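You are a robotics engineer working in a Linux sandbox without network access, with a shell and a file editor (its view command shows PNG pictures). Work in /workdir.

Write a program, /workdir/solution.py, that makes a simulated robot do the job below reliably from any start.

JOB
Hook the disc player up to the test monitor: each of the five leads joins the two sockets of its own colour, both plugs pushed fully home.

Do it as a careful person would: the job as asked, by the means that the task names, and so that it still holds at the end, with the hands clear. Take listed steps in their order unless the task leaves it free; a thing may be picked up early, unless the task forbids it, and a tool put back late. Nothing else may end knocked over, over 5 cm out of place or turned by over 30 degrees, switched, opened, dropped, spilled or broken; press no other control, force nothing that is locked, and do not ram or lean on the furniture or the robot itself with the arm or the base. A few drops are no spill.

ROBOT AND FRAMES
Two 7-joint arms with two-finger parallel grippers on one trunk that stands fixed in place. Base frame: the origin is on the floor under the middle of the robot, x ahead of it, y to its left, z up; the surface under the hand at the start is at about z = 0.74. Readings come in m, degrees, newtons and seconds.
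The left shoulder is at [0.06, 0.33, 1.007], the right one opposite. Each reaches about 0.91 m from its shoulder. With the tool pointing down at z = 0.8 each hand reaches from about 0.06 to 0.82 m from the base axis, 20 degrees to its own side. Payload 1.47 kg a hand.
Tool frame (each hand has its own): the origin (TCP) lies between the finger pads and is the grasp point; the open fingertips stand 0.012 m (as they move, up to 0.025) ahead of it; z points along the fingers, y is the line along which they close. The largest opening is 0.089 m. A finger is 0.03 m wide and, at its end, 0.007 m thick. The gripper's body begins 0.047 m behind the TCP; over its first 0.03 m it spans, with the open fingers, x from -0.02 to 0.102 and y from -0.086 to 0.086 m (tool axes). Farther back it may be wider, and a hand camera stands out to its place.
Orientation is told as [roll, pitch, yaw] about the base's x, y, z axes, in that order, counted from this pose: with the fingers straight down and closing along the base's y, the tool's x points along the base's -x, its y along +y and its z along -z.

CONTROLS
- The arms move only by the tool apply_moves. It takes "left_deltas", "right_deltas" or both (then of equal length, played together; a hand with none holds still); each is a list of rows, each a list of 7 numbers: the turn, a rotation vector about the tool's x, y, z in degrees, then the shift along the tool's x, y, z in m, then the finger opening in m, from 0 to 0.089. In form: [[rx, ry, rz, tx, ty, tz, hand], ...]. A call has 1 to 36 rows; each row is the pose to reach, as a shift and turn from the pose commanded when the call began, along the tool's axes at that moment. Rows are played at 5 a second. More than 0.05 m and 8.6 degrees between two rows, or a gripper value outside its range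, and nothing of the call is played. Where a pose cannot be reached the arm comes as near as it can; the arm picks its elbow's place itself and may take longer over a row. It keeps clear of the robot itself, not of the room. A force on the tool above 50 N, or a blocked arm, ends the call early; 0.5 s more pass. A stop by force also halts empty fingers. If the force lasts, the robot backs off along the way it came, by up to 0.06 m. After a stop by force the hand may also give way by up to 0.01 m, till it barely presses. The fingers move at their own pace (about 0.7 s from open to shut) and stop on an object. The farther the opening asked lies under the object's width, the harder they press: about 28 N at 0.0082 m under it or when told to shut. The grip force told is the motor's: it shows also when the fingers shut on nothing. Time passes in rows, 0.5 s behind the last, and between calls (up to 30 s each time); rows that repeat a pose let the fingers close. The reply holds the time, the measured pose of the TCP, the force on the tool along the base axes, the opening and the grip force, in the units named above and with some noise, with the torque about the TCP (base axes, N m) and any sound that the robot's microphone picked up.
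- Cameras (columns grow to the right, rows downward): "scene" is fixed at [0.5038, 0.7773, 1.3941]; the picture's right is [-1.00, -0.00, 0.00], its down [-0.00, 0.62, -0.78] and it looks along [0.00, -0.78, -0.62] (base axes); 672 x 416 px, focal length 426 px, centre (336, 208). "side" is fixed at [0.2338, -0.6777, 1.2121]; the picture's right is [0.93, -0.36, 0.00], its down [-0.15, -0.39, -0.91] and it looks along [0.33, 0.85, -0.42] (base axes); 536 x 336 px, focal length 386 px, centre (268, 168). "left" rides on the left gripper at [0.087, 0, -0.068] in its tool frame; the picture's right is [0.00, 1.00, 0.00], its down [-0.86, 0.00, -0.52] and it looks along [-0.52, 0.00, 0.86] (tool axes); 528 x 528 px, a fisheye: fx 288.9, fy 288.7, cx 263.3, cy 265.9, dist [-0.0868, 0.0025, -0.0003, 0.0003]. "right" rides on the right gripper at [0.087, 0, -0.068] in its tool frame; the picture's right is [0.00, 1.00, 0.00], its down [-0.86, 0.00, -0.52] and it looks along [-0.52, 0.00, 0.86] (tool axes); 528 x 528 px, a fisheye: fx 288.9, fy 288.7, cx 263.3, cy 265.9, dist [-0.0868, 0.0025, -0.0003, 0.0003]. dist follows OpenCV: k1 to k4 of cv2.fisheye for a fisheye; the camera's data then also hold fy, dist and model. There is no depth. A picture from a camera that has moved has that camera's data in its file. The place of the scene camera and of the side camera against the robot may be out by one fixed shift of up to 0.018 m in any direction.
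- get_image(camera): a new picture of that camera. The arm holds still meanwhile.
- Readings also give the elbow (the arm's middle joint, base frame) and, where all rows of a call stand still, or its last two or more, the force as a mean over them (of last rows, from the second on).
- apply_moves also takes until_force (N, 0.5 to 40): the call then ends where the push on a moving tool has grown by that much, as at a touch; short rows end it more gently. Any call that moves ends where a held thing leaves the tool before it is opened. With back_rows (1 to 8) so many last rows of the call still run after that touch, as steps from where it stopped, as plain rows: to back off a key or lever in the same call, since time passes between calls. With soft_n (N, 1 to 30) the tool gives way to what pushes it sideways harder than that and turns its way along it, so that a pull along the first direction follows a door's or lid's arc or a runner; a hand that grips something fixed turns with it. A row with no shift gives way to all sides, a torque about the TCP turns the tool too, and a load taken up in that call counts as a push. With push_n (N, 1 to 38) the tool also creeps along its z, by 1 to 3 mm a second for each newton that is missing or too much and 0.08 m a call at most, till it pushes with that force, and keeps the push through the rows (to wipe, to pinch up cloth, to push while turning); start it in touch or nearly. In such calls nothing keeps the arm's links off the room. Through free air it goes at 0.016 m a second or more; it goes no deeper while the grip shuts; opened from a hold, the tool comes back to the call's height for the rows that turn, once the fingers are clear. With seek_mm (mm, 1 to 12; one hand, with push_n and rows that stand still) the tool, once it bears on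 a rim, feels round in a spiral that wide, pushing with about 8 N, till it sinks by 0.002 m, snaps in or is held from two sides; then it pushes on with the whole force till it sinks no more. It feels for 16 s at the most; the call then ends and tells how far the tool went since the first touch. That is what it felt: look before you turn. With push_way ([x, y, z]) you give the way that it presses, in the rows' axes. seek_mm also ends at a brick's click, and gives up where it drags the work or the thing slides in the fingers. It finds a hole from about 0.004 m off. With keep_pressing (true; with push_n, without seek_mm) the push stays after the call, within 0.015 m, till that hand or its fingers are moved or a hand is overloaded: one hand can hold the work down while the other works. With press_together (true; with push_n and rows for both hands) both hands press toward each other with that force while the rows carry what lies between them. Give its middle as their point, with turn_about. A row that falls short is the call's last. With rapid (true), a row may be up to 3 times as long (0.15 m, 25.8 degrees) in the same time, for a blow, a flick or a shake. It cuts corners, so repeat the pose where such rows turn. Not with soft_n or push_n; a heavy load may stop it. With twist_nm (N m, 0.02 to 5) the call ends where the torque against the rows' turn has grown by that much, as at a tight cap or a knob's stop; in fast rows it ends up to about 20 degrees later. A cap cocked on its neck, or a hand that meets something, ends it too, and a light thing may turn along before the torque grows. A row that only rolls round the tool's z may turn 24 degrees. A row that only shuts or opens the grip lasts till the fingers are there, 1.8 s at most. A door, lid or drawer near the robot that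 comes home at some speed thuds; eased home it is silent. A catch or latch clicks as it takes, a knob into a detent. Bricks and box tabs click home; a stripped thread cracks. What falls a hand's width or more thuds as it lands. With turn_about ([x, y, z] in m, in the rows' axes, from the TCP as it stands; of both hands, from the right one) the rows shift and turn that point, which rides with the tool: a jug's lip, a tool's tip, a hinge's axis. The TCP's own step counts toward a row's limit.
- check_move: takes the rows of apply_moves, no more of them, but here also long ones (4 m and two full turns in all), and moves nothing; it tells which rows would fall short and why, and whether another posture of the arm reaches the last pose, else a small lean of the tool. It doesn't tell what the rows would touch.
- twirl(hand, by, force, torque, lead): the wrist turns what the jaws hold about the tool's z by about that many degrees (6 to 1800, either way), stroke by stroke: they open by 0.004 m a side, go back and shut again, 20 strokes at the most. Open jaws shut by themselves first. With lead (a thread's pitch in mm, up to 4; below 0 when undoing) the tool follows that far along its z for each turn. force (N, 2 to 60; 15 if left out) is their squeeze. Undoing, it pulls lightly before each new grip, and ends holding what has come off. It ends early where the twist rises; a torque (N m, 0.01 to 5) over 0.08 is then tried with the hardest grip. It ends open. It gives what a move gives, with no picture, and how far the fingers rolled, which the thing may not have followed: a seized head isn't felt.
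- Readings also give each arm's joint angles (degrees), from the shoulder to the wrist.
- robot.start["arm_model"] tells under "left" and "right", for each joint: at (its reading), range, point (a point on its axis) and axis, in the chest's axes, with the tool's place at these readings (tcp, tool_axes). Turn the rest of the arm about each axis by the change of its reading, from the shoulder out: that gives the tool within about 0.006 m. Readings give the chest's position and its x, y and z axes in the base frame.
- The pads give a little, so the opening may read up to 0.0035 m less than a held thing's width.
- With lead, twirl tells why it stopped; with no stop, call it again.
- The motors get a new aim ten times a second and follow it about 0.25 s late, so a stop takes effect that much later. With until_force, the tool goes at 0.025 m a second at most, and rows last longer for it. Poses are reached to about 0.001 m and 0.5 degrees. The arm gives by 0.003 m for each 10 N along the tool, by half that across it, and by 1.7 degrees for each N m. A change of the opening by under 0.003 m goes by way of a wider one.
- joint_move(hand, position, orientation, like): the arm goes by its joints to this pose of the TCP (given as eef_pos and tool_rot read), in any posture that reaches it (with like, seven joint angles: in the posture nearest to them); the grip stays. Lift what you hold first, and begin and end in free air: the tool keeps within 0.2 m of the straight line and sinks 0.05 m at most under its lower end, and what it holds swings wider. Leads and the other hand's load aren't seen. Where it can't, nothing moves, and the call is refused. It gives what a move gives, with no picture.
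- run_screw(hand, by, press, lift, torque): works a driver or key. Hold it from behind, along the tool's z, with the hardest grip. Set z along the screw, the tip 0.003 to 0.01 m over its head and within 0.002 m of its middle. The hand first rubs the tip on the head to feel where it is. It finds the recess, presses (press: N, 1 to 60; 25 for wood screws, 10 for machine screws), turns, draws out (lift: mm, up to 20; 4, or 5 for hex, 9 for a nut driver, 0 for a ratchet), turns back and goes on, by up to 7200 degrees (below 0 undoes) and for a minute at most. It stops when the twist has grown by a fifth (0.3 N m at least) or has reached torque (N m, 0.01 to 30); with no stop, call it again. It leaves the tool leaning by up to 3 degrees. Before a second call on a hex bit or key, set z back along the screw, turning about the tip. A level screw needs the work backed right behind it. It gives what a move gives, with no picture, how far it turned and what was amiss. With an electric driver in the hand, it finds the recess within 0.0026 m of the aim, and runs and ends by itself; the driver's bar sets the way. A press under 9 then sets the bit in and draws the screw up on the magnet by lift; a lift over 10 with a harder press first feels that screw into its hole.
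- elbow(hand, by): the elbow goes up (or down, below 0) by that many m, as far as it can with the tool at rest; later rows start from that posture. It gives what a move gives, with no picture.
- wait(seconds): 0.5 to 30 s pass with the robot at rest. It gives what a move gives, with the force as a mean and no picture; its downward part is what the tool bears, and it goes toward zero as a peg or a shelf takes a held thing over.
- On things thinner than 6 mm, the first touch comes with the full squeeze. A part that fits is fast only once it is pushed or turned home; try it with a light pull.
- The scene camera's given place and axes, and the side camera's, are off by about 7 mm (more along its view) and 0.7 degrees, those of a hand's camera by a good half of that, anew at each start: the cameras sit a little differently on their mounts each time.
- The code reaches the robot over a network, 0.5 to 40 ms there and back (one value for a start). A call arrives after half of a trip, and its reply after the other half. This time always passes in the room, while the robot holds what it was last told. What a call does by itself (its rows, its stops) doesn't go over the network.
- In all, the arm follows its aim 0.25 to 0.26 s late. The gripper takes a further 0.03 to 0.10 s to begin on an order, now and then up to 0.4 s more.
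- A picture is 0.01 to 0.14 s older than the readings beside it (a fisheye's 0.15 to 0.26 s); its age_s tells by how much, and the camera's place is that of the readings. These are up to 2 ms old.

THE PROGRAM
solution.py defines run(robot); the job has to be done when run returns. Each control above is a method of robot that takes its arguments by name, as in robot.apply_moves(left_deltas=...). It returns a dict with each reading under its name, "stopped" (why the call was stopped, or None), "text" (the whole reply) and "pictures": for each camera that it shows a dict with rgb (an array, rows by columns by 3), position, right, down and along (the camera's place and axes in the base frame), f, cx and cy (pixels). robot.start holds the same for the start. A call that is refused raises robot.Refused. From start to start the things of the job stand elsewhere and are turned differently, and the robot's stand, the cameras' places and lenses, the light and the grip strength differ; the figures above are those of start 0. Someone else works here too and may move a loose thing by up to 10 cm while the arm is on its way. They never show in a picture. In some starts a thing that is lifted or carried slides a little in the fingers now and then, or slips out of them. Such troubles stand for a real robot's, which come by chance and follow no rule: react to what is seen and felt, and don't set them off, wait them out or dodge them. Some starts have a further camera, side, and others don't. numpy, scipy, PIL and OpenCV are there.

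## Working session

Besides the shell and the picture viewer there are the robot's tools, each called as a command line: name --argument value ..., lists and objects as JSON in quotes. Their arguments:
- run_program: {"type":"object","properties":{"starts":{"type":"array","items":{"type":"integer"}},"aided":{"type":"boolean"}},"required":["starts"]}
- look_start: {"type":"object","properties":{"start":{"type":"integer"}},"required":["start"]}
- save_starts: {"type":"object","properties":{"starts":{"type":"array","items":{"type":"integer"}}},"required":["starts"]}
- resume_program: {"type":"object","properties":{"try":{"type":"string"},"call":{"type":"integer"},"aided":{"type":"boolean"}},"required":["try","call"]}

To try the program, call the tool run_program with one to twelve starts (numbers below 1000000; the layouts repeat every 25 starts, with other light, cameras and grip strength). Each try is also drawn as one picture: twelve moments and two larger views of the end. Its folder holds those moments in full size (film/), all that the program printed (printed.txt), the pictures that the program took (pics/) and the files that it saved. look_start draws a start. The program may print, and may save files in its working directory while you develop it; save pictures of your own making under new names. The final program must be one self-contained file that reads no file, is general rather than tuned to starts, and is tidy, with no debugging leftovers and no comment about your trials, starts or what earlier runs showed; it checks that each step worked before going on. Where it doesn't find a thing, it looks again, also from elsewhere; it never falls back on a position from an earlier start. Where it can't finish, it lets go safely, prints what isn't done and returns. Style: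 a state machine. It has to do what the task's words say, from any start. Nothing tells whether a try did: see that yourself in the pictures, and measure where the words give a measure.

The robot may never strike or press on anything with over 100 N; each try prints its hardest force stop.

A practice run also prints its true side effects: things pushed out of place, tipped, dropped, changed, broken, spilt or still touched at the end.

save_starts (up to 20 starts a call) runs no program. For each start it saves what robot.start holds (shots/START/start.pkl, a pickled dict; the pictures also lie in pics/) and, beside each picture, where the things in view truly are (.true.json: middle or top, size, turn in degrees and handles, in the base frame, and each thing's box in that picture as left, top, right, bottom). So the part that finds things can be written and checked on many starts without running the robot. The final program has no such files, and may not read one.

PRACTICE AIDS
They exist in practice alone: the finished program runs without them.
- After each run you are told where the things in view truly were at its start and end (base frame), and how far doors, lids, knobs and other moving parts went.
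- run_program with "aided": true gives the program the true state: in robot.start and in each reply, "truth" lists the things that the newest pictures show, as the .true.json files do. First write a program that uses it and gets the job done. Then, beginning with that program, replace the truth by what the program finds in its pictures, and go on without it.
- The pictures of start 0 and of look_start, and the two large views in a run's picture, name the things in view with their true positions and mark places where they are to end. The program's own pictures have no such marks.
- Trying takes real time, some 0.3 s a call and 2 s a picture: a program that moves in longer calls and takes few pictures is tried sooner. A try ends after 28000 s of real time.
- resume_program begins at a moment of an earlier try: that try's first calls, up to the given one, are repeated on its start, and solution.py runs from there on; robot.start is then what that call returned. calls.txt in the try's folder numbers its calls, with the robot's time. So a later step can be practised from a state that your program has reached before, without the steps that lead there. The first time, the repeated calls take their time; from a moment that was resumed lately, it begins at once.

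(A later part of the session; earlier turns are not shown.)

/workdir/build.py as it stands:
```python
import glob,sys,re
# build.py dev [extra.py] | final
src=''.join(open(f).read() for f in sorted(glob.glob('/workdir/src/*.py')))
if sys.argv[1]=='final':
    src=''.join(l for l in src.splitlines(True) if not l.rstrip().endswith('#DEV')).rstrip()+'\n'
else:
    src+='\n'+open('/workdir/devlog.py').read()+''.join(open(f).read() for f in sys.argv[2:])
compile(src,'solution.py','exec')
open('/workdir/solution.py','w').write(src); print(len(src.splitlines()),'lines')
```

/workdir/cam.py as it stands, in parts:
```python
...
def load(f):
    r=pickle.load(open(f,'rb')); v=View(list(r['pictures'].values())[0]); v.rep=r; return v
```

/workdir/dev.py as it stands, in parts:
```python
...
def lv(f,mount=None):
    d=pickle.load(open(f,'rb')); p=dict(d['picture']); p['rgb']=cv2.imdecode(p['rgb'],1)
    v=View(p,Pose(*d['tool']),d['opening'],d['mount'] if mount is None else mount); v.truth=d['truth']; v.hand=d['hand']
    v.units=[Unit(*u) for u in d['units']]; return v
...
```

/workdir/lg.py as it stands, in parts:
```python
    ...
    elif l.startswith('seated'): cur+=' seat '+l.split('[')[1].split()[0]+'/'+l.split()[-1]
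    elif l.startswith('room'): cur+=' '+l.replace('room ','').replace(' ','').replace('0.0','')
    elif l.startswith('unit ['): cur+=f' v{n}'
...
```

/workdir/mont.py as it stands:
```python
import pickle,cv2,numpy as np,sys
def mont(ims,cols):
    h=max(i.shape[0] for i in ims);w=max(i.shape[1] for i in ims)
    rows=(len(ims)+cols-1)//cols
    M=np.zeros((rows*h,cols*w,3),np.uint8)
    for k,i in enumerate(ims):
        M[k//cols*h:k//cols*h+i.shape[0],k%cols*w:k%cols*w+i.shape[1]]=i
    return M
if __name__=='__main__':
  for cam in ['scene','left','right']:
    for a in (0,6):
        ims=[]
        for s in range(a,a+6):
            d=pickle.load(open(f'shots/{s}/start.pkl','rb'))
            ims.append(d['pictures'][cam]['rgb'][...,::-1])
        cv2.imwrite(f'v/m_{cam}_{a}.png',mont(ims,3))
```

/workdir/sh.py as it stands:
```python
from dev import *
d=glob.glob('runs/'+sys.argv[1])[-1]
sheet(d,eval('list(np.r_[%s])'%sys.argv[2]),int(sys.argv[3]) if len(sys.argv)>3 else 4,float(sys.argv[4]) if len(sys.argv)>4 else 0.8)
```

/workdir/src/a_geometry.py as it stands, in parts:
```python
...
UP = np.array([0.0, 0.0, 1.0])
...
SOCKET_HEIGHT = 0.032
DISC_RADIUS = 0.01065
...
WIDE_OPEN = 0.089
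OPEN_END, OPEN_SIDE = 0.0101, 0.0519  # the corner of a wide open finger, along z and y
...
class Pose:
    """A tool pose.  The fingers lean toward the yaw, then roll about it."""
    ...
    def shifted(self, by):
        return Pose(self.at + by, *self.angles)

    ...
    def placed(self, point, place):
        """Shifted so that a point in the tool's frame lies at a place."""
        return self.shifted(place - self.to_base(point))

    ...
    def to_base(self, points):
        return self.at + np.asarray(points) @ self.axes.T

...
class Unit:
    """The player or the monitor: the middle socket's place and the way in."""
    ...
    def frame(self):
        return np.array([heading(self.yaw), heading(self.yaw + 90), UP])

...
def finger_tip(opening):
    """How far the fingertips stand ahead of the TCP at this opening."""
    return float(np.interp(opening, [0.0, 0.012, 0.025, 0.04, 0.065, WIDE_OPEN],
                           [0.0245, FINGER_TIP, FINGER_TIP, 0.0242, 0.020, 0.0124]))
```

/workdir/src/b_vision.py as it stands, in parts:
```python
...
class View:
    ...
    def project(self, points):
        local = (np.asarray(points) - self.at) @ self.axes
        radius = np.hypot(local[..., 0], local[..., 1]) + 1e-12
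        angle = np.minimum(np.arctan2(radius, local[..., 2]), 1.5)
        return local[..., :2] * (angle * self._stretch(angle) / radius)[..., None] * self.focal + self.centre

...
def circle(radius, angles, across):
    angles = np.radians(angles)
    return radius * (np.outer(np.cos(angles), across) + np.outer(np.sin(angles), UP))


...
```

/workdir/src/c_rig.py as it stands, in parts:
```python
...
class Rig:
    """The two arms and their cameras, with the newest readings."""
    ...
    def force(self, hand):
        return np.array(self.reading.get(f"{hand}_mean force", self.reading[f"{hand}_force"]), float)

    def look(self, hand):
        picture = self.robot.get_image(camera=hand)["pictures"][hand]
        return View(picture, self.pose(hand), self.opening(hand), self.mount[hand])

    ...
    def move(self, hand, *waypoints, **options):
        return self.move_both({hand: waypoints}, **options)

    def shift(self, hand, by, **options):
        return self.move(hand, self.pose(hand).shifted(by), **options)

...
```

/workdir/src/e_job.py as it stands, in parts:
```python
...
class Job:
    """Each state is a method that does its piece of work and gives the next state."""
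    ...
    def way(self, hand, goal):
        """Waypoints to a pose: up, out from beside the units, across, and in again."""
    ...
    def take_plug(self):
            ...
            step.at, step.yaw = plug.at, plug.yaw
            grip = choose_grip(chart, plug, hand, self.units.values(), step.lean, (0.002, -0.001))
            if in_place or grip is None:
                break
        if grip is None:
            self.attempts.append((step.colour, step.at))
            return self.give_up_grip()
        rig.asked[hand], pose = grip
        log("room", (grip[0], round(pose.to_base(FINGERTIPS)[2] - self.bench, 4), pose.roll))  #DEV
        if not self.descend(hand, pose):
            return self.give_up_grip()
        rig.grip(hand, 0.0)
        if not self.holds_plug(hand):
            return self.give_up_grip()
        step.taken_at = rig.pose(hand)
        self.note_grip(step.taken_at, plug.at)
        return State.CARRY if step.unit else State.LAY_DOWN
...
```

run_program --starts '[3,24,39,36,18,21]' --aided true

```text
start 3: the program ran to its end; ended at 654 s after 330 calls; force stops 0; side effects: none; picture: runs/012_start3/film.png
truly, at the start (base frame, m): red phono lead middle [0.474, 0.015, 0.743]; red plug middle [0.432, 0.262, 0.746], turned 19.0 degrees; red plug middle [0.522, -0.231, 0.746], turned 24.0 degrees; white phono lead middle [0.493, 0.001, 0.744]; white plug middle [0.506, 0.253, 0.746], turned 176.0 degrees; white plug middle [0.471, -0.249, 0.746], turned -4.0 degrees; green phono lead middle [0.54, 0.135, 0.743]; green plug middle [0.542, 0.386, 0.746], turned 17.0 degrees; green plug middle [0.543, -0.117, 0.746], turned 13.0 degrees; orange phono lead middle [0.683, 0.204, 0.743]; orange plug middle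 [0.752, 0.445, 0.746], turned -80.0 degrees; orange plug middle [0.616, -0.038, 0.747], turned 75.0 degrees; blue phono lead middle [0.652, 0.003, 0.743]; blue plug middle [0.622, 0.253, 0.746], turned 16.0 degrees; blue plug middle [0.687, -0.246, 0.746], turned 24.0 degrees; test monitor middle [0.781, -0.034, 0.844], turned -93.0 degrees
truly, at the end (base frame, m): red phono lead middle [0.585, 0.092, 0.76]; red plug middle [0.678, 0.267, 0.772], turned 80.0 degrees; red plug middle [0.679, -0.094, 0.772], turned -88.0 degrees; white phono lead middle [0.555, 0.147, 0.753]; white plug middle [0.676, 0.234, 0.772], turned 87.0 degrees; white plug middle [0.687, 0.037, 0.772], turned 86.0 degrees; green phono lead middle [0.575, 0.171, 0.753]; green plug middle [0.676, 0.331, 0.772], turned 92.0 degrees; green plug middle [0.685, 0.005, 0.772], turned 85.0 degrees; orange phono lead middle [0.671, 0.18, 0.747]; orange plug middle [0.751, 0.417, 0.748], turned -72.0 degrees; orange plug middle [0.683, -0.028, 0.772], turned -83.0 degrees; blue phono lead middle [0.589, 0.124, 0.753]; blue plug middle [0.681, 0.3, 0.772], turned 102.0 degrees; blue plug middle [0.681, -0.061, 0.772], turned 65.0 degrees; blue damper middle [0.503, 0.476, 0.753], turned -90.0 degrees
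Not done: the orange lead is not home in the player.
Not done: the green lead is not home in the player.
sim 653.5 real 1475 {'FIND_UNITS': 1, 'CALIBRATE': 1, 'PLAN': 15, 'TAKE_PLUG': 11, 'CARRY': 9, 'INSERT': 9, 'RELEASE': 8, 'LAY_DOWN': 1, 'CHECK': 4}

start 24: the program ran to its end; ended at 910 s after 507 calls; force stops 0; side effects: none; picture: runs/012_start24/film.png
truly, at the start (base frame, m): red phono lead middle [0.457, -0.057, 0.743]; red plug middle [0.429, 0.193, 0.746], turned 18.0 degrees; red plug middle [0.491, -0.306, 0.746], turned 22.0 degrees; white phono lead middle [0.498, 0.081, 0.743]; white plug middle [0.488, 0.333, 0.746], turned 22.0 degrees; white plug middle [0.514, -0.17, 0.746], turned 18.0 degrees; green phono lead middle [0.605, -0.032, 0.743]; green plug middle [0.614, 0.219, 0.746], turned 16.0 degrees; green plug middle [0.602, -0.284, 0.746], turned 11.0 degrees; orange phono lead middle [0.549, -0.021, 0.743]; orange plug middle [0.572, 0.229, 0.746], turned 5.0 degrees; orange plug middle [0.531, -0.272, 0.746], turned 14.0 degrees; blue phono lead middle [0.694, 0.137, 0.743]; blue plug middle [0.761, 0.379, 0.746], turned -22.0 degrees; blue plug middle [0.633, -0.107, 0.746], turned 49.0 degrees; blue damper middle [0.503, 0.426, 0.753], turned -90.0 degrees
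truly, at the end (base frame, m): red phono lead middle [0.455, -0.057, 0.743]; red plug middle [0.429, 0.192, 0.747], turned -178.0 degrees; red plug middle [0.491, -0.306, 0.746], turned 24.0 degrees; white phono lead middle [0.554, 0.033, 0.755]; white plug middle [0.684, 0.111, 0.772], turned -88.0 degrees; white plug middle [0.687, -0.034, 0.772], turned 96.0 degrees; green phono lead middle [0.577, 0.014, 0.748]; green plug middle [0.649, 0.177, 0.747], turned -53.0 degrees; green plug middle [0.688, -0.067, 0.773], turned 115.0 degrees; orange phono lead middle [0.563, -0.017, 0.754]; orange plug middle [0.694, 0.08, 0.772], turned 110.0 degrees; orange plug middle [0.69, -0.1, 0.772], turned 58.0 degrees; blue phono lead middle [0.637, 0.07, 0.749]; blue plug middle [0.673, 0.302, 0.747], turned 9.0 degrees; blue plug middle [0.692, -0.132, 0.772], turned -87.0 degrees; blue damper middle [0.503, 0.426, 0.753], turned -90.0 degrees
DEV CAP
Not done: the red lead is not home in the player.
Not done: the red lead is not home in the monitor.
Not done: the green lead is not home in the player.
Not done: the blue lead is not home in the player.
sim 909.9 real 2097 {'FIND_UNITS': 1, 'CALIBRATE': 1, 'PLAN': 20, 'TAKE_CABLE': 13, 'LAY_DOWN': 18, 'TIP_UNIT': 6, 'TAKE_PLUG': 6, 'CARRY': 6, 'INSERT': 6, 'RELEASE': 6}

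start 39: the program ran to its end; ended at 855 s after 443 calls; force stops 0; side effects: none; picture: runs/012_start39/film.png
truly, at the start (base frame, m): red phono lead middle [0.493, 0.011, 0.743]; red plug middle [0.445, 0.255, 0.746], turned 21.0 degrees; red plug middle [0.548, -0.233, 0.746], turned 33.0 degrees; white phono lead middle [0.503, 0.0, 0.744]; white plug middle [0.507, 0.248, 0.746], turned -164.0 degrees; white plug middle [0.489, -0.25, 0.746], turned 10.0 degrees; green phono lead middle [0.582, 0.014, 0.743]; green plug middle [0.55, 0.26, 0.746], turned 19.0 degrees; green plug middle [0.636, -0.23, 0.746], turned 27.0 degrees; orange phono lead middle [0.577, 0.138, 0.744]; orange plug middle [0.567, 0.388, 0.746], turned 15.0 degrees; orange plug middle [0.571, -0.11, 0.747], turned 82.0 degrees; blue phono lead middle [0.611, 0.136, 0.743]; blue plug middle [0.595, 0.384, 0.746], turned 17.0 degrees; blue plug middle [0.667, -0.108, 0.746], turned 61.0 degrees; blue damper middle [0.503, 0.476, 0.753], turned -90.0 degrees
truly, at the end (base frame, m): red phono lead middle [0.582, 0.091, 0.76]; red plug middle [0.691, 0.258, 0.772], turned 97.0 degrees; red plug middle [0.664, -0.095, 0.772], turned -79.0 degrees; white phono lead middle [0.559, 0.168, 0.753]; white plug middle [0.688, 0.225, 0.772], turned 85.0 degrees; white plug middle [0.671, 0.036, 0.772], turned 86.0 degrees; green phono lead middle [0.599, 0.158, 0.761]; green plug middle [0.698, 0.323, 0.772], turned -96.0 degrees; green plug middle [0.669, 0.003, 0.772], turned 91.0 degrees; orange phono lead middle [0.577, 0.131, 0.754]; orange plug middle [0.684, 0.192, 0.772], turned -98.0 degrees; orange plug middle [0.667, -0.03, 0.772], turned 86.0 degrees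; blue phono lead middle [0.59, 0.124, 0.755]; blue plug middle [0.694, 0.29, 0.772], turned -94.0 degrees; blue plug middle [0.666, -0.062, 0.772], turned 91.0 degrees; blue damper middle [0.503, 0.476, 0.753], turned -90.0 degrees
Not done: the blue lead is not home in the player.
sim 855.5 real 2185 {'FIND_UNITS': 1, 'CALIBRATE': 1, 'PLAN': 20, 'TAKE_CABLE': 2, 'LAY_DOWN': 6, 'TAKE_PLUG': 14, 'CARRY': 14, 'INSERT': 14, 'RELEASE': 13, 'CHECK': 4, 'RESEAT': 3}

start 36: the program ran to its end; ended at 508 s after 281 calls; force stops 0; side effects: none; picture: runs/012_start36/film.png
truly, at the start (base frame, m): red phono lead middle [0.594, 0.098, 0.743]; red plug middle [0.653, 0.338, 0.746], turned 8.0 degrees; red plug middle [0.558, -0.146, 0.746], turned 14.0 degrees; white phono lead middle [0.599, 0.109, 0.745]; white plug middle [0.608, 0.356, 0.746], turned 168.0 degrees; white plug middle [0.609, -0.138, 0.746], turned -1.0 degrees; green phono lead middle [0.503, 0.176, 0.743]; green plug middle [0.537, 0.426, 0.746], turned 10.0 degrees; green plug middle [0.474, -0.073, 0.746], turned 6.0 degrees; orange phono lead middle [0.611, 0.081, 0.745]; orange plug middle [0.579, 0.325, 0.746], turned -2.0 degrees; orange plug middle [0.677, -0.16, 0.746], turned -171.0 degrees; blue phono lead middle [0.66, 0.178, 0.743]; blue plug middle [0.674, 0.429, 0.746], turned 0.0 degrees; blue plug middle [0.627, -0.069, 0.747], turned 83.0 degrees; blue damper middle [0.503, 0.576, 0.753], turned -90.0 degrees
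truly, at the end (base frame, m): red phono lead middle [0.599, 0.184, 0.755]; red plug middle [0.698, 0.351, 0.772], turned 89.0 degrees; red plug middle [0.668, 0.011, 0.772], turned 83.0 degrees; white phono lead middle [0.577, 0.229, 0.753]; white plug middle [0.697, 0.318, 0.772], turned -89.0 degrees; white plug middle [0.677, 0.142, 0.772], turned 87.0 degrees; green phono lead middle [0.577, 0.273, 0.759]; green plug middle [0.7, 0.417, 0.772], turned 89.0 degrees; green plug middle [0.675, 0.109, 0.772], turned 85.0 degrees; orange phono lead middle [0.564, 0.208, 0.754]; orange plug middle [0.696, 0.285, 0.772], turned -92.0 degrees; orange plug middle [0.673, 0.076, 0.772], turned -94.0 degrees; blue phono lead middle [0.588, 0.222, 0.752]; blue plug middle [0.699, 0.384, 0.772], turned 88.0 degrees; blue plug middle [0.671, 0.043, 0.772], turned 84.0 degrees; blue damper middle [0.503, 0.576, 0.753], turned -90.0 degrees
All five leads are home at both ends.
sim 508.1 real 1298 {'FIND_UNITS': 1, 'CALIBRATE': 1, 'PLAN': 13, 'TAKE_PLUG': 11, 'CARRY': 10, 'INSERT': 10, 'RELEASE': 10, 'TAKE_CABLE': 1, 'LAY_DOWN': 1, 'CHECK': 1}

start 18: the program ran to its end; ended at 561 s after 315 calls; force stops 0; side effects: none; picture: runs/012_start18/film.png
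truly, at the start (base frame, m): red phono lead middle [0.436, 0.01, 0.743]; red plug middle [0.437, 0.262, 0.746], turned 12.0 degrees; red plug middle [0.44, -0.241, 0.746], turned 29.0 degrees; white phono lead middle [0.475, 0.151, 0.743]; white plug middle [0.504, 0.401, 0.746], turned 13.0 degrees; white plug middle [0.458, -0.1, 0.746], turned 6.0 degrees; green phono lead middle [0.536, 0.164, 0.743]; green plug middle [0.544, 0.416, 0.746], turned 16.0 degrees; green plug middle [0.533, -0.087, 0.746], turned 11.0 degrees; orange phono lead middle [0.645, 0.063, 0.743]; orange plug middle [0.604, 0.31, 0.746], turned 31.0 degrees; orange plug middle [0.69, -0.184, 0.746], turned 24.0 degrees; blue phono lead middle [0.626, 0.077, 0.744]; blue plug middle [0.671, 0.325, 0.746], turned -10.0 degrees; blue plug middle [0.61, -0.173, 0.746], turned 171.0 degrees; blue damper middle [0.503, 0.526, 0.753], turned -90.0 degrees
truly, at the end (base frame, m): red phono lead middle [0.582, 0.13, 0.758]; red plug middle [0.68, 0.304, 0.772], turned -96.0 degrees; red plug middle [0.674, -0.05, 0.772], turned -80.0 degrees; white phono lead middle [0.548, 0.185, 0.755]; white plug middle [0.678, 0.271, 0.772], turned 86.0 degrees; white plug middle [0.675, 0.082, 0.772], turned 90.0 degrees; green phono lead middle [0.572, 0.213, 0.755]; green plug middle [0.683, 0.37, 0.772], turned -100.0 degrees; green plug middle [0.674, 0.049, 0.772], turned 87.0 degrees; orange phono lead middle [0.553, 0.132, 0.754]; orange plug middle [0.676, 0.238, 0.772], turned -38.0 degrees; orange plug middle [0.674, 0.016, 0.772], turned 92.0 degrees; blue phono lead middle [0.583, 0.164, 0.753]; blue plug middle [0.682, 0.337, 0.772], turned -96.0 degrees; blue plug middle [0.674, -0.017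, 0.772], turned 87.0 degrees; blue damper middle [0.503, 0.526, 0.753], turned -90.0 degrees
All five leads are home at both ends.
sim 560.9 real 1322 {'FIND_UNITS': 1, 'CALIBRATE': 1, 'PLAN': 14, 'TAKE_CABLE': 2, 'LAY_DOWN': 2, 'TAKE_PLUG': 11, 'CARRY': 10, 'INSERT': 10, 'RELEASE': 10, 'CHECK': 1}

start 21: the program ran to its end; ended at 561 s after 304 calls; force stops 0; side effects: none; picture: runs/012_start21/film.png
truly, at the start (base frame, m): red phono lead middle [0.464, -0.058, 0.743]; red plug middle [0.413, 0.188, 0.746], turned 21.0 degrees; red plug middle [0.52, -0.304, 0.746], turned 14.0 degrees; white phono lead middle [0.497, 0.047, 0.744]; white plug middle [0.516, 0.297, 0.746], turned -1.0 degrees; white plug middle [0.431, -0.189, 0.746], turned 57.0 degrees; green phono lead middle [0.639, -0.02, 0.743]; green plug middle [0.671, 0.226, 0.746], turned 4.0 degrees; green plug middle [0.624, -0.269, 0.746], turned 10.0 degrees; orange phono lead middle [0.601, 0.061, 0.743]; orange plug middle [0.605, 0.312, 0.746], turned 7.0 degrees; orange plug middle [0.602, -0.191, 0.746], turned 12.0 degrees; blue phono lead middle [0.682, -0.053, 0.744]; blue plug middle [0.624, 0.193, 0.746], turned 85.0 degrees; blue plug middle [0.73, -0.3, 0.746], turned 11.0 degrees; blue damper middle [0.503, 0.426, 0.753], turned -90.0 degrees
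truly, at the end (base frame, m): red phono lead middle [0.588, 0.017, 0.759]; red plug middle [0.69, 0.185, 0.772], turned 87.0 degrees; red plug middle [0.692, -0.157, 0.772], turned 84.0 degrees; white phono lead middle [0.566, 0.065, 0.754]; white plug middle [0.692, 0.152, 0.772], turned 95.0 degrees; white plug middle [0.699, -0.025, 0.772], turned 85.0 degrees; green phono lead middle [0.598, 0.074, 0.755]; green plug middle [0.686, 0.251, 0.772], turned 93.0 degrees; green plug middle [0.697, -0.058, 0.772], turned -82.0 degrees; orange phono lead middle [0.604, 0.039, 0.753]; orange plug middle [0.693, 0.119, 0.772], turned 102.0 degrees; orange plug middle [0.696, -0.091, 0.772], turned 87.0 degrees; blue phono lead middle [0.591, 0.055, 0.753]; blue plug middle [0.688, 0.218, 0.772], turned -109.0 degrees; blue plug middle [0.694, -0.124, 0.772], turned 85.0 degrees; blue damper middle [0.503, 0.426, 0.753], turned -90.0 degrees
All five leads are home at both ends.
sim 560.7 real 1278 {'FIND_UNITS': 1, 'CALIBRATE': 1, 'PLAN': 14, 'TAKE_CABLE': 2, 'LAY_DOWN': 2, 'TAKE_PLUG': 10, 'CARRY': 10, 'INSERT': 10, 'RELEASE': 11, 'CHECK': 2, 'RESEAT': 1}
```

```bash
cd /workdir; for s in 3 24 39; do python3 lg.py 012_start$s | cut -c1-330; done
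```

```text
#19 v13 orange r 0.618 -0.034 0.747 -108 0.000 0.000 (25,np.float64(012),np.float64()) v15 d8 seat -1.34/0.96 miss1@v18 miss1@v20 miss1@v22
#49 v22 blue r 0.686 -0.244 0.747 -84 0.000 0.000 (25,np.float64(012),np.float64()) v24 d7 seat -1.09/0.96 miss1@v27 miss1@v29 miss1@v31
#79 v31 green r 0.542 -0.112 0.747 -90 0.000 10 (25,np.float64(012),np.float64()) v33 d0 d8 seat -1.09/0.97 miss1@v36 miss1@v38 miss1@v40
#110 v40 white r 0.470 -0.254 0.747 -96 8 10 (25,np.float64(033),np.float64()) v42 d9 seat -0.75/0.97 miss1@v45 miss1@v47 miss1@v49
#141 v49 blue l 0.632 0.320 0.747 60 0.000 -0.000 (25,np.float64(012),np.float64()) v51 d7 seat -0.78/0.95 miss1@v54 miss1@v56 miss1@v58
#171 v58 white l 0.526 0.348 0.747 72 0.000 -0.000 (25,np.float64(046),np.float64()) v60 d8 seat -0.56/0.96 miss1@v63 miss1@v65 miss1@v67
#201 v67 green l 0.544 0.416 0.747 84 0.000 -0.000 (25,np.float64(012),np.float64()) v69 d-1 d-0 <NOTE sought [9.0612 4.8699 0.6271] #219 v69> d9 <NOTE no snap [-1.66  2.54 -7.51] #225 v69> <BACK OUT insert+12 #225 v69> LAY_DOWN miss1@v71
#234 v73 green l 0.679 0.331 0.747 0.000 0.000 -0.000 <GIVE UP take_plug+23 #237 v74>
#240 v76 red r 0.523 -0.231 0.747 -78 0.000 0.000 (25,np.float64(012),np.float64()) v78 d8 seat -0.77/0.96
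#264 v81 green l 0.679 0.327 0.747 0.000 0.000 -0.000 <GIVE UP take_plug+23 #267 v82>
#270 v84 red l 0.429 0.285 0.747 96 0.000 -0.000 (25,np.float64(012),np.float64()) v86 d8 seat -0.87/0.97 miss1@v89 CHECK seat -1.91/0.95 seat -0.45/0.97 seat 0.9/0.96 seat -1.12/0.96 seat -0.71/0.97 seat -0.09/0.96 seat -0.84/0.96 seat -1.14/0.95 miss1@v95 CHECK seat -1.47/0.95 seat -0.02/0.96 seat 0.9/0.96 seat -0.86/0.96 seat

#19 v13 blue r 0.647 -0.057 0.744 257 0.000 0.000 CABLE TO 0.462 -0.211 -103 LAY_DOWN TIP_UNIT <NOTE lifted [-4.95 -0.2  -3.08] #35 v14> LAY_DOWN TIP_UNIT <NOTE lifted [ 0.01 -0.02  0.08] #50 v18> LAY_DOWN miss1@v24 miss1@v26 miss1@v28
#68 v28 blue l 0.656 0.145 0.744 62 0.000 0.000 CABLE TO 0.601 0.239 94 LAY_DOWN
#83 v31 blue r 0.573 -0.104 0.744 258 0.000 0.000 CABLE TO 0.389 -0.257 -102 LAY_DOWN TIP_UNIT <NOTE lifted [-5.05  0.41 -3.09] #99 v32> LAY_DOWN TIP_UNIT <NOTE lifted [-5.13  0.11 -3.02] #114 v36> LAY_DOWN miss1@v42 miss1@v44 miss1@v46
#133 v46 blue l 0.643 0.127 0.744 64 0.000 0.000 CABLE TO 0.600 0.226 92 LAY_DOWN miss1@v49 miss1@v51 miss1@v53
#154 v53 blue r 0.557 0.030 0.744 248 0.000 0.000 CABLE TO 0.361 -0.110 -112 LAY_DOWN TIP_UNIT <NOTE lifted [-5.67 -0.37 -3.83] #171 v54> LAY_DOWN TIP_UNIT <NOTE lifted [-2.82 -0.89 -2.23] #186 v58> LAY_DOWN miss1@v64 miss1@v66 miss1@v68
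#205 v68 blue r 0.510 -0.060 0.744 284 0.000 0.000 CABLE TO 0.317 -0.202 -76 <GIVE UP take_cable+11 #209 v69> miss1@v71 miss1@v73 miss1@v75
#218 v75 green r 0.603 -0.286 0.747 -90 0.000 0.000 (25,np.float64(012),np.float64()) v77 d-2 d5 seat -1.33/0.97 miss1@v80
#247 v82 blue l 0.616 0.200 0.744 34 0.000 0.000 CABLE TO 0.590 0.252 81 LAY_DOWN miss1@v85
#264 v87 blue r 0.517 -0.111 0.747 -84 0.000 0.000 (25,np.float64(046),np.float64()) v89 d6 seat -2.07/0.96 miss1@v92
#291 v94 blue l 0.632 0.106 0.744 90 0.000 0.000 CABLE TO 0.529 0.012 90 LAY_DOWN miss2@v97 miss1@v99 miss1@v101
#311 v101 blue l 0.639 0.138 0.744 79 0.000 0.000 CABLE TO 0.603 0.147 87 LAY_DOWN miss1@v104 miss1@v106 miss1@v108
#332 v108 blue l 0.630 0.080 0.744 90 0.000 0.000 CABLE TO 0.531 -0.018 90 LAY_DOWN miss1@v111 miss1@v113 miss1@v115
#353 v115 blue l 0.625 0.060 0.744 89 0.000 0.000 CABLE TO 0.525 -0.038 89 LAY_DOWN miss1@v118 miss2@v120 miss2@v122
#374 v122 blue l 0.623 0.034 0.744 84 0.000 0.000 CABLE TO 0.525 -0.067 84 LAY_DOWN miss1@v125 miss1@v127 miss1@v129
#395 v129 blue l 0.620 0.009 0.744 92 0.000 0.000 CABLE TO 0.523 -0.091 92 LAY_DOWN
#410 v132 orange r 0.534 -0.266 0.747 -90 0.000 0.000 (25,np.float64(012),np.float64()) v134 d6 seat -0.18/0.96
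#434 v137 orange l 0.588 0.270 0.747 66 0.000 -0.000 (25,np.float64(012),np.float64()) v139 d6 seat -0.37/0.96
#458 v142 white l 0.490 0.326 0.747 90 0.000 -0.000 (25,np.float64(012),np.float64()) v144 d7 seat -0.98/0.97
#483 v147 white r 0.520 -0.222 0.747 -72 0.000 0.000 (25,np.float64(012),np.float64()) v149 d8 seat -0.26/0.97

#19 v13 blue r 0.644 -0.014 0.744 -82 0.000 0.000 CABLE TO 0.531 0.068 -82 LAY_DOWN
#34 v16 blue r 0.579 -0.013 0.746 -48 0.000 0.000 (25,np.float64(046),np.float64()) v18 d0 d0 <NOTE sought [ 0.3672 -0.1665  3.1995] #52 v18> d0 <BACK OUT insert+12 #53 v18> LAY_DOWN
#59 v20 orange l 0.569 0.388 0.746 90 0.000 -0.000 (25,np.float64(012),np.float64()) v22 d7 seat -0.47/0.96
#83 v25 green r 0.639 -0.232 0.746 -78 0.000 0.000 (25,np.float64(012),np.float64()) v27 d3 d4 seat -1.03/0.96
#108 v30 blue r 0.574 -0.052 0.746 -54 0.000 0.000 (25,np.float64(046),np.float64()) v32 d6 seat -1.04/0.96
#132 v35 orange r 0.586 -0.134 0.746 -90 0.000 0.000 (25,np.float64(012),np.float64()) v37 d-1 d9 seat -0.46/0.96
#157 v40 white r 0.493 -0.256 0.746 -84 0.000 10 (25,np.float64(012),np.float64()) v42 d7 seat -1.47/0.95
#181 v45 white l 0.525 0.344 0.746 78 0.000 -0.000 (25,np.float64(012),np.float64()) v47 d7 seat -0.61/0.97
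#205 v50 red r 0.551 -0.232 0.746 -78 0.000 0.000 (25,np.float64(012),np.float64()) v52 d-2 d-1 !STOP(#223) <NOTE sought [ 6.451  -0.8963 -0.0929] #223 v52> d6 seat -0.92/0.97
#231 v55 green l 0.541 0.272 0.746 66 0.000 -0.000 (21,np.float64(012),np.float64()) v57 d-1 d7 <NOTE no snap [-2.33 -0.28 -0.52] #254 v57> <BACK OUT insert+12 #254 v57> LAY_DOWN
#260 v59 blue l 0.587 0.346 0.746 78 0.000 -0.000 (25,np.float64(012),np.float64()) v61 d5 seat -0.22/0.97
#284 v64 green l 0.561 0.272 0.746 18 0.000 -0.000 (25,np.float64(012),np.float64()) v66 d1 d1 <NOTE sought [ 3.6684 -0.5253  4.8519] #302 v66> d10 <NOTE no snap [-2.33  0.41 -0.54] #309 v66> <BACK OUT insert+12 #309 v66> LAY_DOWN
#315 v68 green l 0.561 0.269 0.746 12 0.000 -0.000 (25,np.float64(012),np.float64()) <unit moved [0.6888 0.2484 0.7716] [0.7057 0.2559 0.7716] #325 v70> v71 d1 d1 <NOTE sought [ 1.2904 -3.2993  4.6863] #335 v71> d1 <BACK OUT insert+12 #336 v71> LAY_DOWN
#342 v73 green l 0.515 0.254 0.744 42 0.000 0.000 CABLE TO 0.539 0.255 97 LAY_DOWN
#356 v76 green l 0.534 0.301 0.746 90 0.000 -0.000 (25,np.float64(012),np.float64()) v78 d5 seat -0.34/0.97
#380 v81 red l 0.440 0.271 0.746 84 0.000 -0.000 (25,np.float64(012),np.float64()) v83 d6 seat -0.85/0.97 CHECK seat 0.5/0.96 seat 0.01/0.96 seat -0.55/0.96 seat -0.36/0.96 seat 2.02/0.96 seat 0.08/0.96 seat -0.98/0.96 seat -0.21/0.96 seat -1.93/0.9 seat -0.36/0.96 RESEAT seat 0.13/0.96 CHECK seat -0.06/0.96 seat 0.28/0.96 seat 
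```

```bash
cd /workdir && sed -i 's/pose.roll))  #DEV/float(pose.roll)))  #DEV/; s/round(pose.to_base(FINGERTIPS)\[2\] - self.bench, 4)/float(round(pose.to_base(FINGERTIPS)[2] - self.bench, 4))/' src/e_job.py; sed -i "s/l.replace('room ','')/l.replace('np.float64','').replace('room ','')/" lg.py; sed -n '/STATE TIP_UNIT/,+32p' runs/012_start24/log.txt | head -36 | cut -c1-260; python3 sh.py 012_start24 12,14:19,22 4 0.75
```

```text
STATE TIP_UNIT
   #30 t=40.8 apply  l n17 [0.6877, 0.2796, 0.8158] [-45.1, 0.2, 100.2] F[0.3, -0.1, 0.2] w0.0887 
   #31 t=42.4 apply {'until_force': 4} l n5 [0.6862, 0.281, 0.792] [-45.1, 0.1, 100.2] F[-0.2, -0.5, 0.3] w0.0887 
   #32 t=45.2 apply {'until_force': 3} l n11 [0.6857, 0.281, 0.7845] [-45.0, 0.1, 100.2] F[0.0, 0.1, 1.7] w0.0887 ["stopped in row 11 (left hand): the force on the tool changed by as much as was asked; the commanded pose now lies on the row's line, as far alon
   #33 t=45.9 apply  l n1 [0.6859, 0.2812, 0.7852] [-45.0, 0.1, 100.2] F[-0.5, 0.3, 0.1] w0.0887 
   #34 t=48.4 apply {'until_force': 3} l n17 [0.6934, 0.283, 0.7858] [-45.0, 0.1, 100.2] F[1.2, 0.5, 0.4] w0.0887 ["stopped in row 10 (left hand): the force on the tool changed by as much as was asked; the commanded pose now lies on the row's line, as far alon
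   #35 t=51.7 apply  l n14 [0.6955, 0.2828, 0.8035] [-44.6, -0.1, 99.9] F[-4.95, -0.2, -3.08] w0.0887 
NOTE lifted [-4.95 -0.2  -3.08]
   #36 VIEW 15 left real 146
   #37 VIEW 16 right real 147
   #38 t=53.2 apply {'until_force': 5} r n10 [0.5786, -0.1069, 0.7973] [0.2, 1.0, -103.7] F[0.3, 2.9, -0.2] w0.0032 ["stopped in row 2 (right hand): the force on the tool changed by as much as was asked; the commanded pose now lies on the row's line, as far al
   #39 VIEW 17 left real 154
   #40 VIEW 18 right real 156
   #41 t=58.1 apply  l n21 [0.6912, 0.2822, 0.7844] [-44.6, 0.0, 99.9] F[-0.5, 0.2, -0.4] w0.0887 
   #42 t=59.4 apply  l n4 [0.6799, 0.2792, 0.7855] [-44.6, 0.0, 99.9] F[-0.7, 0.2, 0.0] w0.0887 
   #43 t=60.7 apply  l n4 [0.635, 0.2705, 0.8319] [-44.6, 0.0, 99.9] F[-0.1, -0.2, -0.2] w0.0887 
STATE LAY_DOWN
   #44 t=62.1 apply {'until_force': 5} r n9 [0.5758, -0.1082, 0.7973] [0.2, 0.9, -103.4] F[0.2, 2.2, -0.6] w0.0032 ["stopped in row 2 (right hand): the force on the tool changed by as much as was asked; the commanded pose now lies on the row's line, as far alo
STATE TIP_UNIT
   #45 t=63.4 apply  l n4 [0.6873, 0.2798, 0.8161] [-45.0, 0.3, 100.0] F[-0.6, -0.3, -0.7] w0.0887 
   #46 t=64.9 apply {'until_force': 4} l n5 [0.6875, 0.2812, 0.7906] [-45.0, -0.2, 100.0] F[-0.3, 0.2, -0.5] w0.0887 
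   #47 t=67.7 apply {'until_force': 3} l n11 [0.6871, 0.2807, 0.7845] [-45.0, -0.2, 100.0] F[1.2, 1.5, 1.2] w0.0887 ["stopped in row 11 (left hand): the force on the tool changed by as much as was asked; the commanded pose now lies on the row's line, as far al
   #48 t=68.4 apply  l n1 [0.687, 0.2807, 0.7845] [-45.0, -0.2, 100.0] F[0.4, 0.1, 0.4] w0.0887 
   #49 t=69.8 apply {'until_force': 3} l n17 [0.6888, 0.281, 0.7844] [-45.0, -0.2, 100.0] F[-0.4, -0.5, 0.2] w0.0887 ["stopped in row 4 (left hand): the force on the tool changed by as much as was asked; the commanded pose now lies on the row's line, as far al
   #50 t=73.2 apply  l n14 [0.6927, 0.282, 0.8049] [-45.0, -0.2, 100.0] F[0.01, -0.02, 0.08] w0.0887 
NOTE lifted [ 0.01 -0.02  0.08]
   #51 VIEW 19 left real 218
   #52 VIEW 20 right real 220
   #53 VIEW 21 left real 222
   #54 VIEW 22 right real 224
   #55 t=78.1 apply  l n21 [0.6893, 0.2814, 0.7852] [-45.0, -0.2, 100.0] F[0.5, 1.6, 0.6] w0.0887 
   #56 t=79.5 apply  l n4 [0.6765, 0.2783, 0.787] [-45.0, -0.2, 100.0] F[0.1, 0.4, 0.9] w0.0887 
   #57 t=80.8 apply  l n4 [0.6323, 0.2711, 0.8319] [-45.0, -0.2, 100.0] F[-0.2, -0.1, 0.2] w0.0887 
STATE TIP_UNIT
   #94 t=145.0 apply  l n17 [0.6867, 0.2742, 0.8173] [-45.0, 0.0, 101.1] F[1.0, -0.2, 0.7] w0.0889 
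   #95 t=146.7 apply {'until_force': 4} l n6 [0.6852, 0.2769, 0.7905] [-44.9, -0.1, 100.9] F[0.5, 0.0, -0.2] w0.0889 
```

View /workdir/v/a.png

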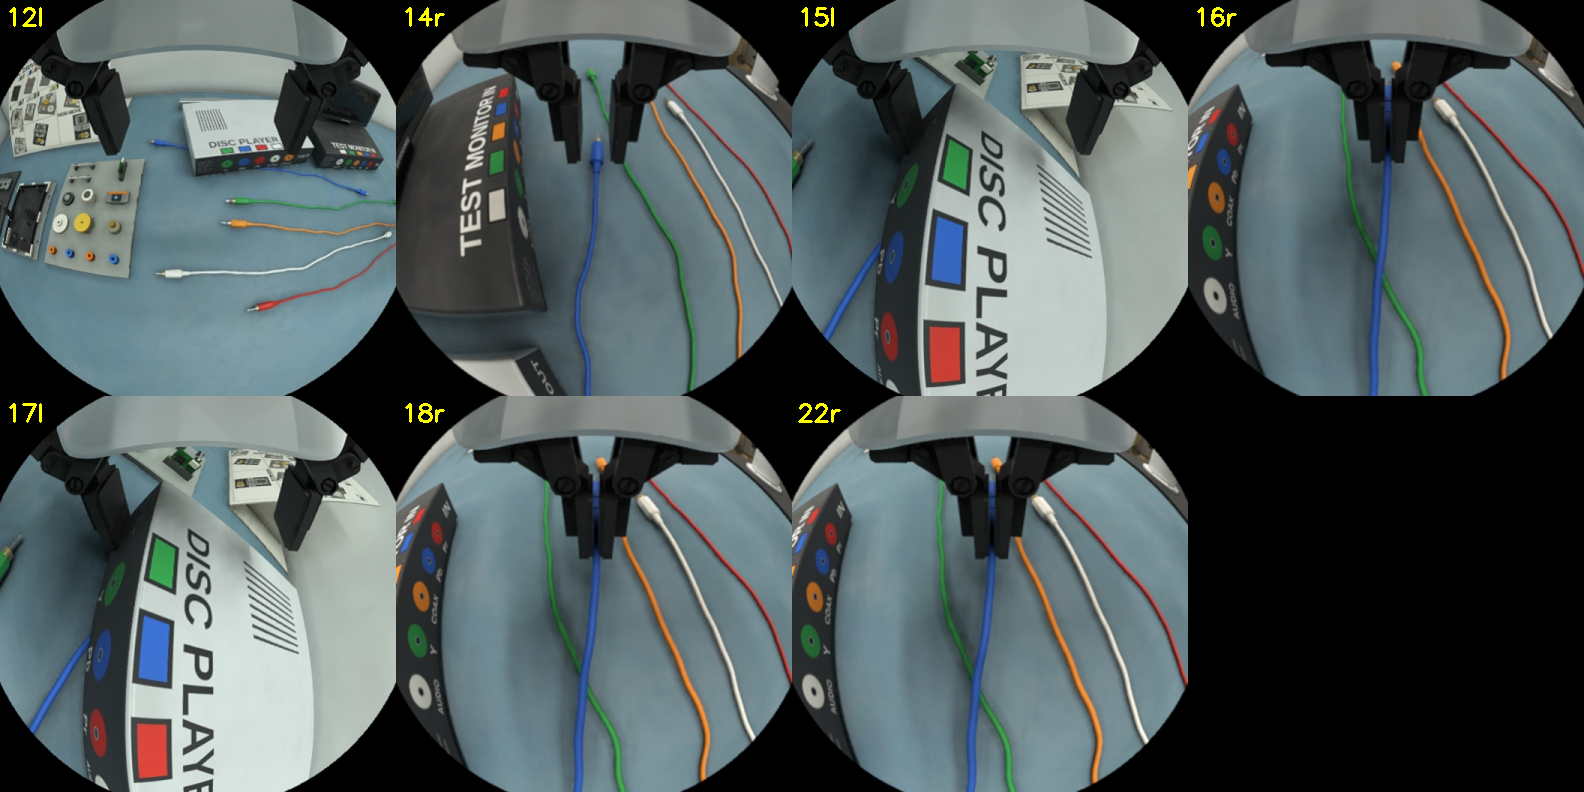

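```bash
cd /workdir && grep -m1 "^units" runs/012_start24/log.txt; sed -n 27,33p runs/012_start24/calls.txt | cut -c1-120; grep -B3 -m1 "STATE TIP_UNIT" runs/012_start24/log.txt | cut -c1-200; python3 - <<'EOF'
from dev import *
v=lv('runs/012_start24/v015.pkl'); print(v.units[0],v.mount.tolist())
EOF
```

```text
units [(array([0.6894, 0.1747, 0.7722]), 10.2, False), (array([ 0.7044, -0.0985,  0.7722]), 3.1, True)]
27 29.9 s apply_moves
28 31.2 s apply_moves
29 36.7 s apply_moves
30 40.8 s apply_moves
31 42.4 s apply_moves
32 45.2 s apply_moves
33 45.9 s apply_moves
   #28 t=31.2 apply  r n3 [0.6472, -0.0584, 0.765] [0.0, 0.2, -104.7] F[-0.13, -0.09, 0.1] w0.0032 
STATE LAY_DOWN
   #29 t=36.7 apply {'until_force': 5} r n14 [0.5837, -0.1078, 0.7963] [0.1, 0.5, -104.0] F[1.4, 3.1, -0.9] w0.0032 ["stopped in row 7 (right hand): the force on the tool changed by as much as was ask
STATE TIP_UNITTraceback (most recent call last):
  File "<stdin>", line 2, in <module>
AttributeError: 'View' object has no attribute 'mount'. Did you mean: 'remount'?
```

```bash
cd /workdir && python3 - <<'EOF'
import pickle
d=pickle.load(open('runs/012_start24/v015.pkl','rb')); print(d['units'][0]); m=d['mount'].round(5).tolist(); u=d['units'][0]
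open('x3.py','w').write('''
def run(robot):
    rig=Rig(robot); hand='left'; side=1; rig.asked={'left':WIDE_OPEN,'right':0.0}
    rig.mount['left']=np.array(%r)
    unit=Unit(np.array(%r),%r,%r); rig.dev_units={'left':unit}
    job=Job(robot); job.rig=rig; job.units={'left':unit}
    def rel(p): return ((rig.pose(hand).to_base(p)-edge)@unit.frame.T*1000).round(1)
    toe=(0,side*OPEN_SIDE,finger_tip(WIDE_OPEN)); first=True
    for roll in (52,57,62):
        edge=unit.centre+0.10*unit.frame[1]-SOCKET_HEIGHT*UP
        pose=Pose(np.zeros(3),unit.yaw+side*90,0,-side*roll).placed(toe,edge-0.014*unit.inward)
        rig.move(hand,*(job.way(hand,pose.shifted(0.03*UP)) if first else [pose.shifted(0.03*UP)])); first=False
        rig.move(hand,pose.shifted(0.005*UP),step=0.005,until_force=4); print('roll',roll,rel(toe),rig.force(hand))
        rig.shift(hand,-0.01*UP,step=0.001,until_force=3); print(' touch',rel(toe),rig.force(hand))
        rig.shift(hand,0*UP,hold=3); print(' rest',rel(toe),rig.force(hand))
        for k in range(9):
            rig.shift(hand,0.002*unit.inward,step=0.001,hold=2); print(' fwd',rel(toe),(rig.force(hand)@unit.frame.T).round(1))
            if rig.force(hand)@unit.inward<-4: break
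        rig.look(hand)
        for k in range(4):
            rig.shift(hand,0.004*UP+0.0006*unit.inward,step=0.002,hold=2); print(' up',rel(toe),(rig.force(hand)@unit.frame.T).round(1))
        rig.look(hand); cv2.imwrite('scene%%d.png'%%roll,robot.get_image(camera='scene')['pictures']['scene']['rgb'][...,::-1])
        rig.shift(hand,-0.015*UP-0.0024*unit.inward,step=0.002); rig.shift(hand,-0.015*unit.inward+0.002*UP,step=0.004)
'''%(m,u[0].round(5).tolist(),u[1],u[2]))
EOF
python3 build.py dev x3.py
```

```text
(array([0.68970971, 0.17406682, 0.77223924]), 10.086577808249686, ('orange', 'white', 'red', 'blue', 'green'), False, set())
1647 lines
```

resume_program --try "012_start24" --call 29 --aided true

```text
start 24: the program ran to its end; ended at 117 s after 60 calls; force stops 0; side effects: hk blue lead is still touched; picture: runs/013_start24/film.png
truly, at the start (base frame, m): red phono lead middle [0.457, -0.057, 0.743]; red plug middle [0.429, 0.193, 0.746], turned 18.0 degrees; red plug middle [0.491, -0.306, 0.746], turned 22.0 degrees; white phono lead middle [0.498, 0.081, 0.743]; white plug middle [0.488, 0.333, 0.746], turned 22.0 degrees; white plug middle [0.514, -0.17, 0.746], turned 18.0 degrees; green phono lead middle [0.605, -0.032, 0.743]; green plug middle [0.614, 0.219, 0.746], turned 16.0 degrees; green plug middle [0.602, -0.284, 0.746], turned 11.0 degrees; orange phono lead middle [0.549, -0.021, 0.743]; orange plug middle [0.572, 0.229, 0.746], turned 5.0 degrees; orange plug middle [0.531, -0.272, 0.746], turned 14.0 degrees; blue phono lead middle [0.694, 0.137, 0.743]; blue plug middle [0.761, 0.379, 0.746], turned -22.0 degrees; blue plug middle [0.633, -0.107, 0.746], turned 49.0 degrees; blue damper middle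 [0.503, 0.426, 0.753], turned -90.0 degrees
truly, at the end (base frame, m): red phono lead middle [0.457, -0.057, 0.743]; red plug middle [0.429, 0.193, 0.746], turned 18.0 degrees; red plug middle [0.491, -0.306, 0.746], turned 22.0 degrees; white phono lead middle [0.498, 0.081, 0.743]; white plug middle [0.488, 0.333, 0.746], turned 22.0 degrees; white plug middle [0.514, -0.17, 0.746], turned 18.0 degrees; green phono lead middle [0.605, -0.032, 0.743]; green plug middle [0.614, 0.219, 0.746], turned 16.0 degrees; green plug middle [0.602, -0.284, 0.746], turned 11.0 degrees; orange phono lead middle [0.55, -0.021, 0.743]; orange plug middle [0.572, 0.229, 0.746], turned 8.0 degrees; orange plug middle [0.531, -0.272, 0.747], turned -4.0 degrees; blue phono lead middle [0.644, 0.089, 0.757]; blue plug middle [0.701, 0.333, 0.747], turned 5.0 degrees; blue plug middle [0.571, -0.154, 0.775], turned 155.0 degrees; disc player middle [0.774, 0.19, 0.769], turned -81.0 degrees
roll 52 [-14.2   1.7   5.5] [0.6 0.4 0.2]
 touch [-14.7   1.8  -0.2] [0.2 0.1 0.3]
 rest [-14.7   1.7  -0.2] [-0.15  0.15  0.32]
 fwd [-12.4   1.8   0.1] [ 0.2  0.1 -0.1]
 fwd [-10.    2.6   0.1] [ 0.2 -0.1  0. ]
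 fwd [-8.2  2.7  0.2] [0.3 0.  0.1]
 fwd [-6.5  2.  -0.3] [-0.5 -0.   2.2]
 fwd [-4.5  1.2 -0.1] [-0.7 -0.2  1. ]
 fwd [-4.4  1.3 -0.1] [-4.3  0.3  1.9]
 up [-4.5  1.3  0.1] [-3.7 -0.5 -2.4]
 up [-4.3  2.3  4.7] [-3.9 -0.2 -3. ]
 up [-3.6  2.6  8.8] [-4.7  0.5 -3.2]
 up [-3.2  2.8 13. ] [-4.4 -0.2 -3.2]
roll 57 [-14.2  -1.1   5.4] [ 0.2  0.3 -0.2]
 touch [-14.7  -1.1   0.8] [-0.3  0.5  1.7]
 rest [-14.8  -1.1   0.6] [0.35 0.16 1.81]
 fwd [-12.9  -0.6   0.6] [-1.3 -0.4  2.3]
 fwd [-10.6  -0.1   0.8] [-0.7  0.6  2.3]
 fwd [-9.1 -1.9  0.4] [-1.1  0.3  2.8]
 fwd [-6.9 -0.5  1.1] [-1.5 -0.4  2. ]
 fwd [-5.4 -0.4  0.3] [-1.3 -0.3  2. ]
 fwd [-3.1 -0.6 -0.5] [-1.1  0.3  1.8]
 fwd [-3.1 -0.7 -0.5] [-4.9  1.1  2.4]
 up [-2.7 -0.7  1.5] [-4.7  1.2  0.2]
 up [-2.7 -0.8  4.8] [-4.3  0.5 -2.5]
 up [-2.5 -0.7  8.6] [-4.7  0.5 -3.4]
 up [-1.3 -0.8 12.1] [-5.7  1.  -3.9]
roll 62 [-13.1  -1.    3.7] [0.1 0.2 0.3]
 touch [-13.7   0.2   0.6] [1.  1.2 1. ]
 rest [-12.7  -0.6   1. ] [-0.27 -0.07  1.91]
 fwd [-11.4  -0.1   0.1] [-1.  -0.7  2. ]
 fwd [-9.1  0.5  0.1] [-1.7 -0.   2.4]
 fwd [-7.4  0.7 -0.2] [-1.   0.6  2.4]
 fwd [-5.8  0.   0.3] [-0.6 -0.5  2. ]
 fwd [-4.2  0.2  0.2] [-1.6 -0.1  2.3]
 fwd [-1.7  0.1  0.4] [-1.1 -0.1  2.1]
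 fwd [-1.5  0.1 -0.6] [-3.9  1.   2.6]
 fwd [-1.4  0.1 -0.8] [-6.1  1.3  2. ]
 up [-1.   0.1  2.5] [-7.3  1.4  1.5]
 up [-0.6  0.5  4.5] [-5.3  0.2 -3.4]
 up [-0.1  0.8  8.2] [-5.6  0.5 -3.1]
 up [ 0.5  1.1 12.2] [-5.   0.  -3.4]
```

```bash
cd /workdir && cat > t19.py <<'EOF'
from dev import *
ims=[]
d=glob.glob('runs/'+sys.argv[1])[-1]
for i in eval(sys.argv[2]):
    v=lv(f'{d}/v{i:03d}.pkl'); u=v.units[0]; im=cv2.resize(v.rgb[...,::-1],None,fx=2,fy=2,interpolation=cv2.INTER_CUBIC)
    for s in u.sockets:
        for p in v.project(s+circle(DISC_RADIUS,np.arange(0,360,15),u.frame[1])): cv2.circle(im,tuple(np.round(p*2+0.5).astype(int)),1,(0,255,255),-1)
    for z in (-0.032,0.026):
        for p in v.project(u.centre+z*UP+np.outer(np.linspace(-0.125,0.125,60),u.frame[1])): cv2.circle(im,tuple(np.round(p*2+0.5).astype(int)),1,(0,255,255),-1)
    ims.append(im[::-1,::-1][150:850,100:620].copy()); print([ (t['centre'],t.get('tilt')) for t in v.truth if t['name']=='disc player'])
cv2.imwrite('v/a.png',mont(ims,3))
EOF
python3 t19.py 013_start24 0,1,2,3,4,5
```

```text
[([0.772, 0.19, 0.769], 0)]
[([0.773, 0.19, 0.769], 0)]
[([0.773, 0.19, 0.769], 0)]
[([0.773, 0.19, 0.769], 0)]
[([0.773, 0.19, 0.769], 0)]
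[([0.774, 0.19, 0.769], 0)]
```

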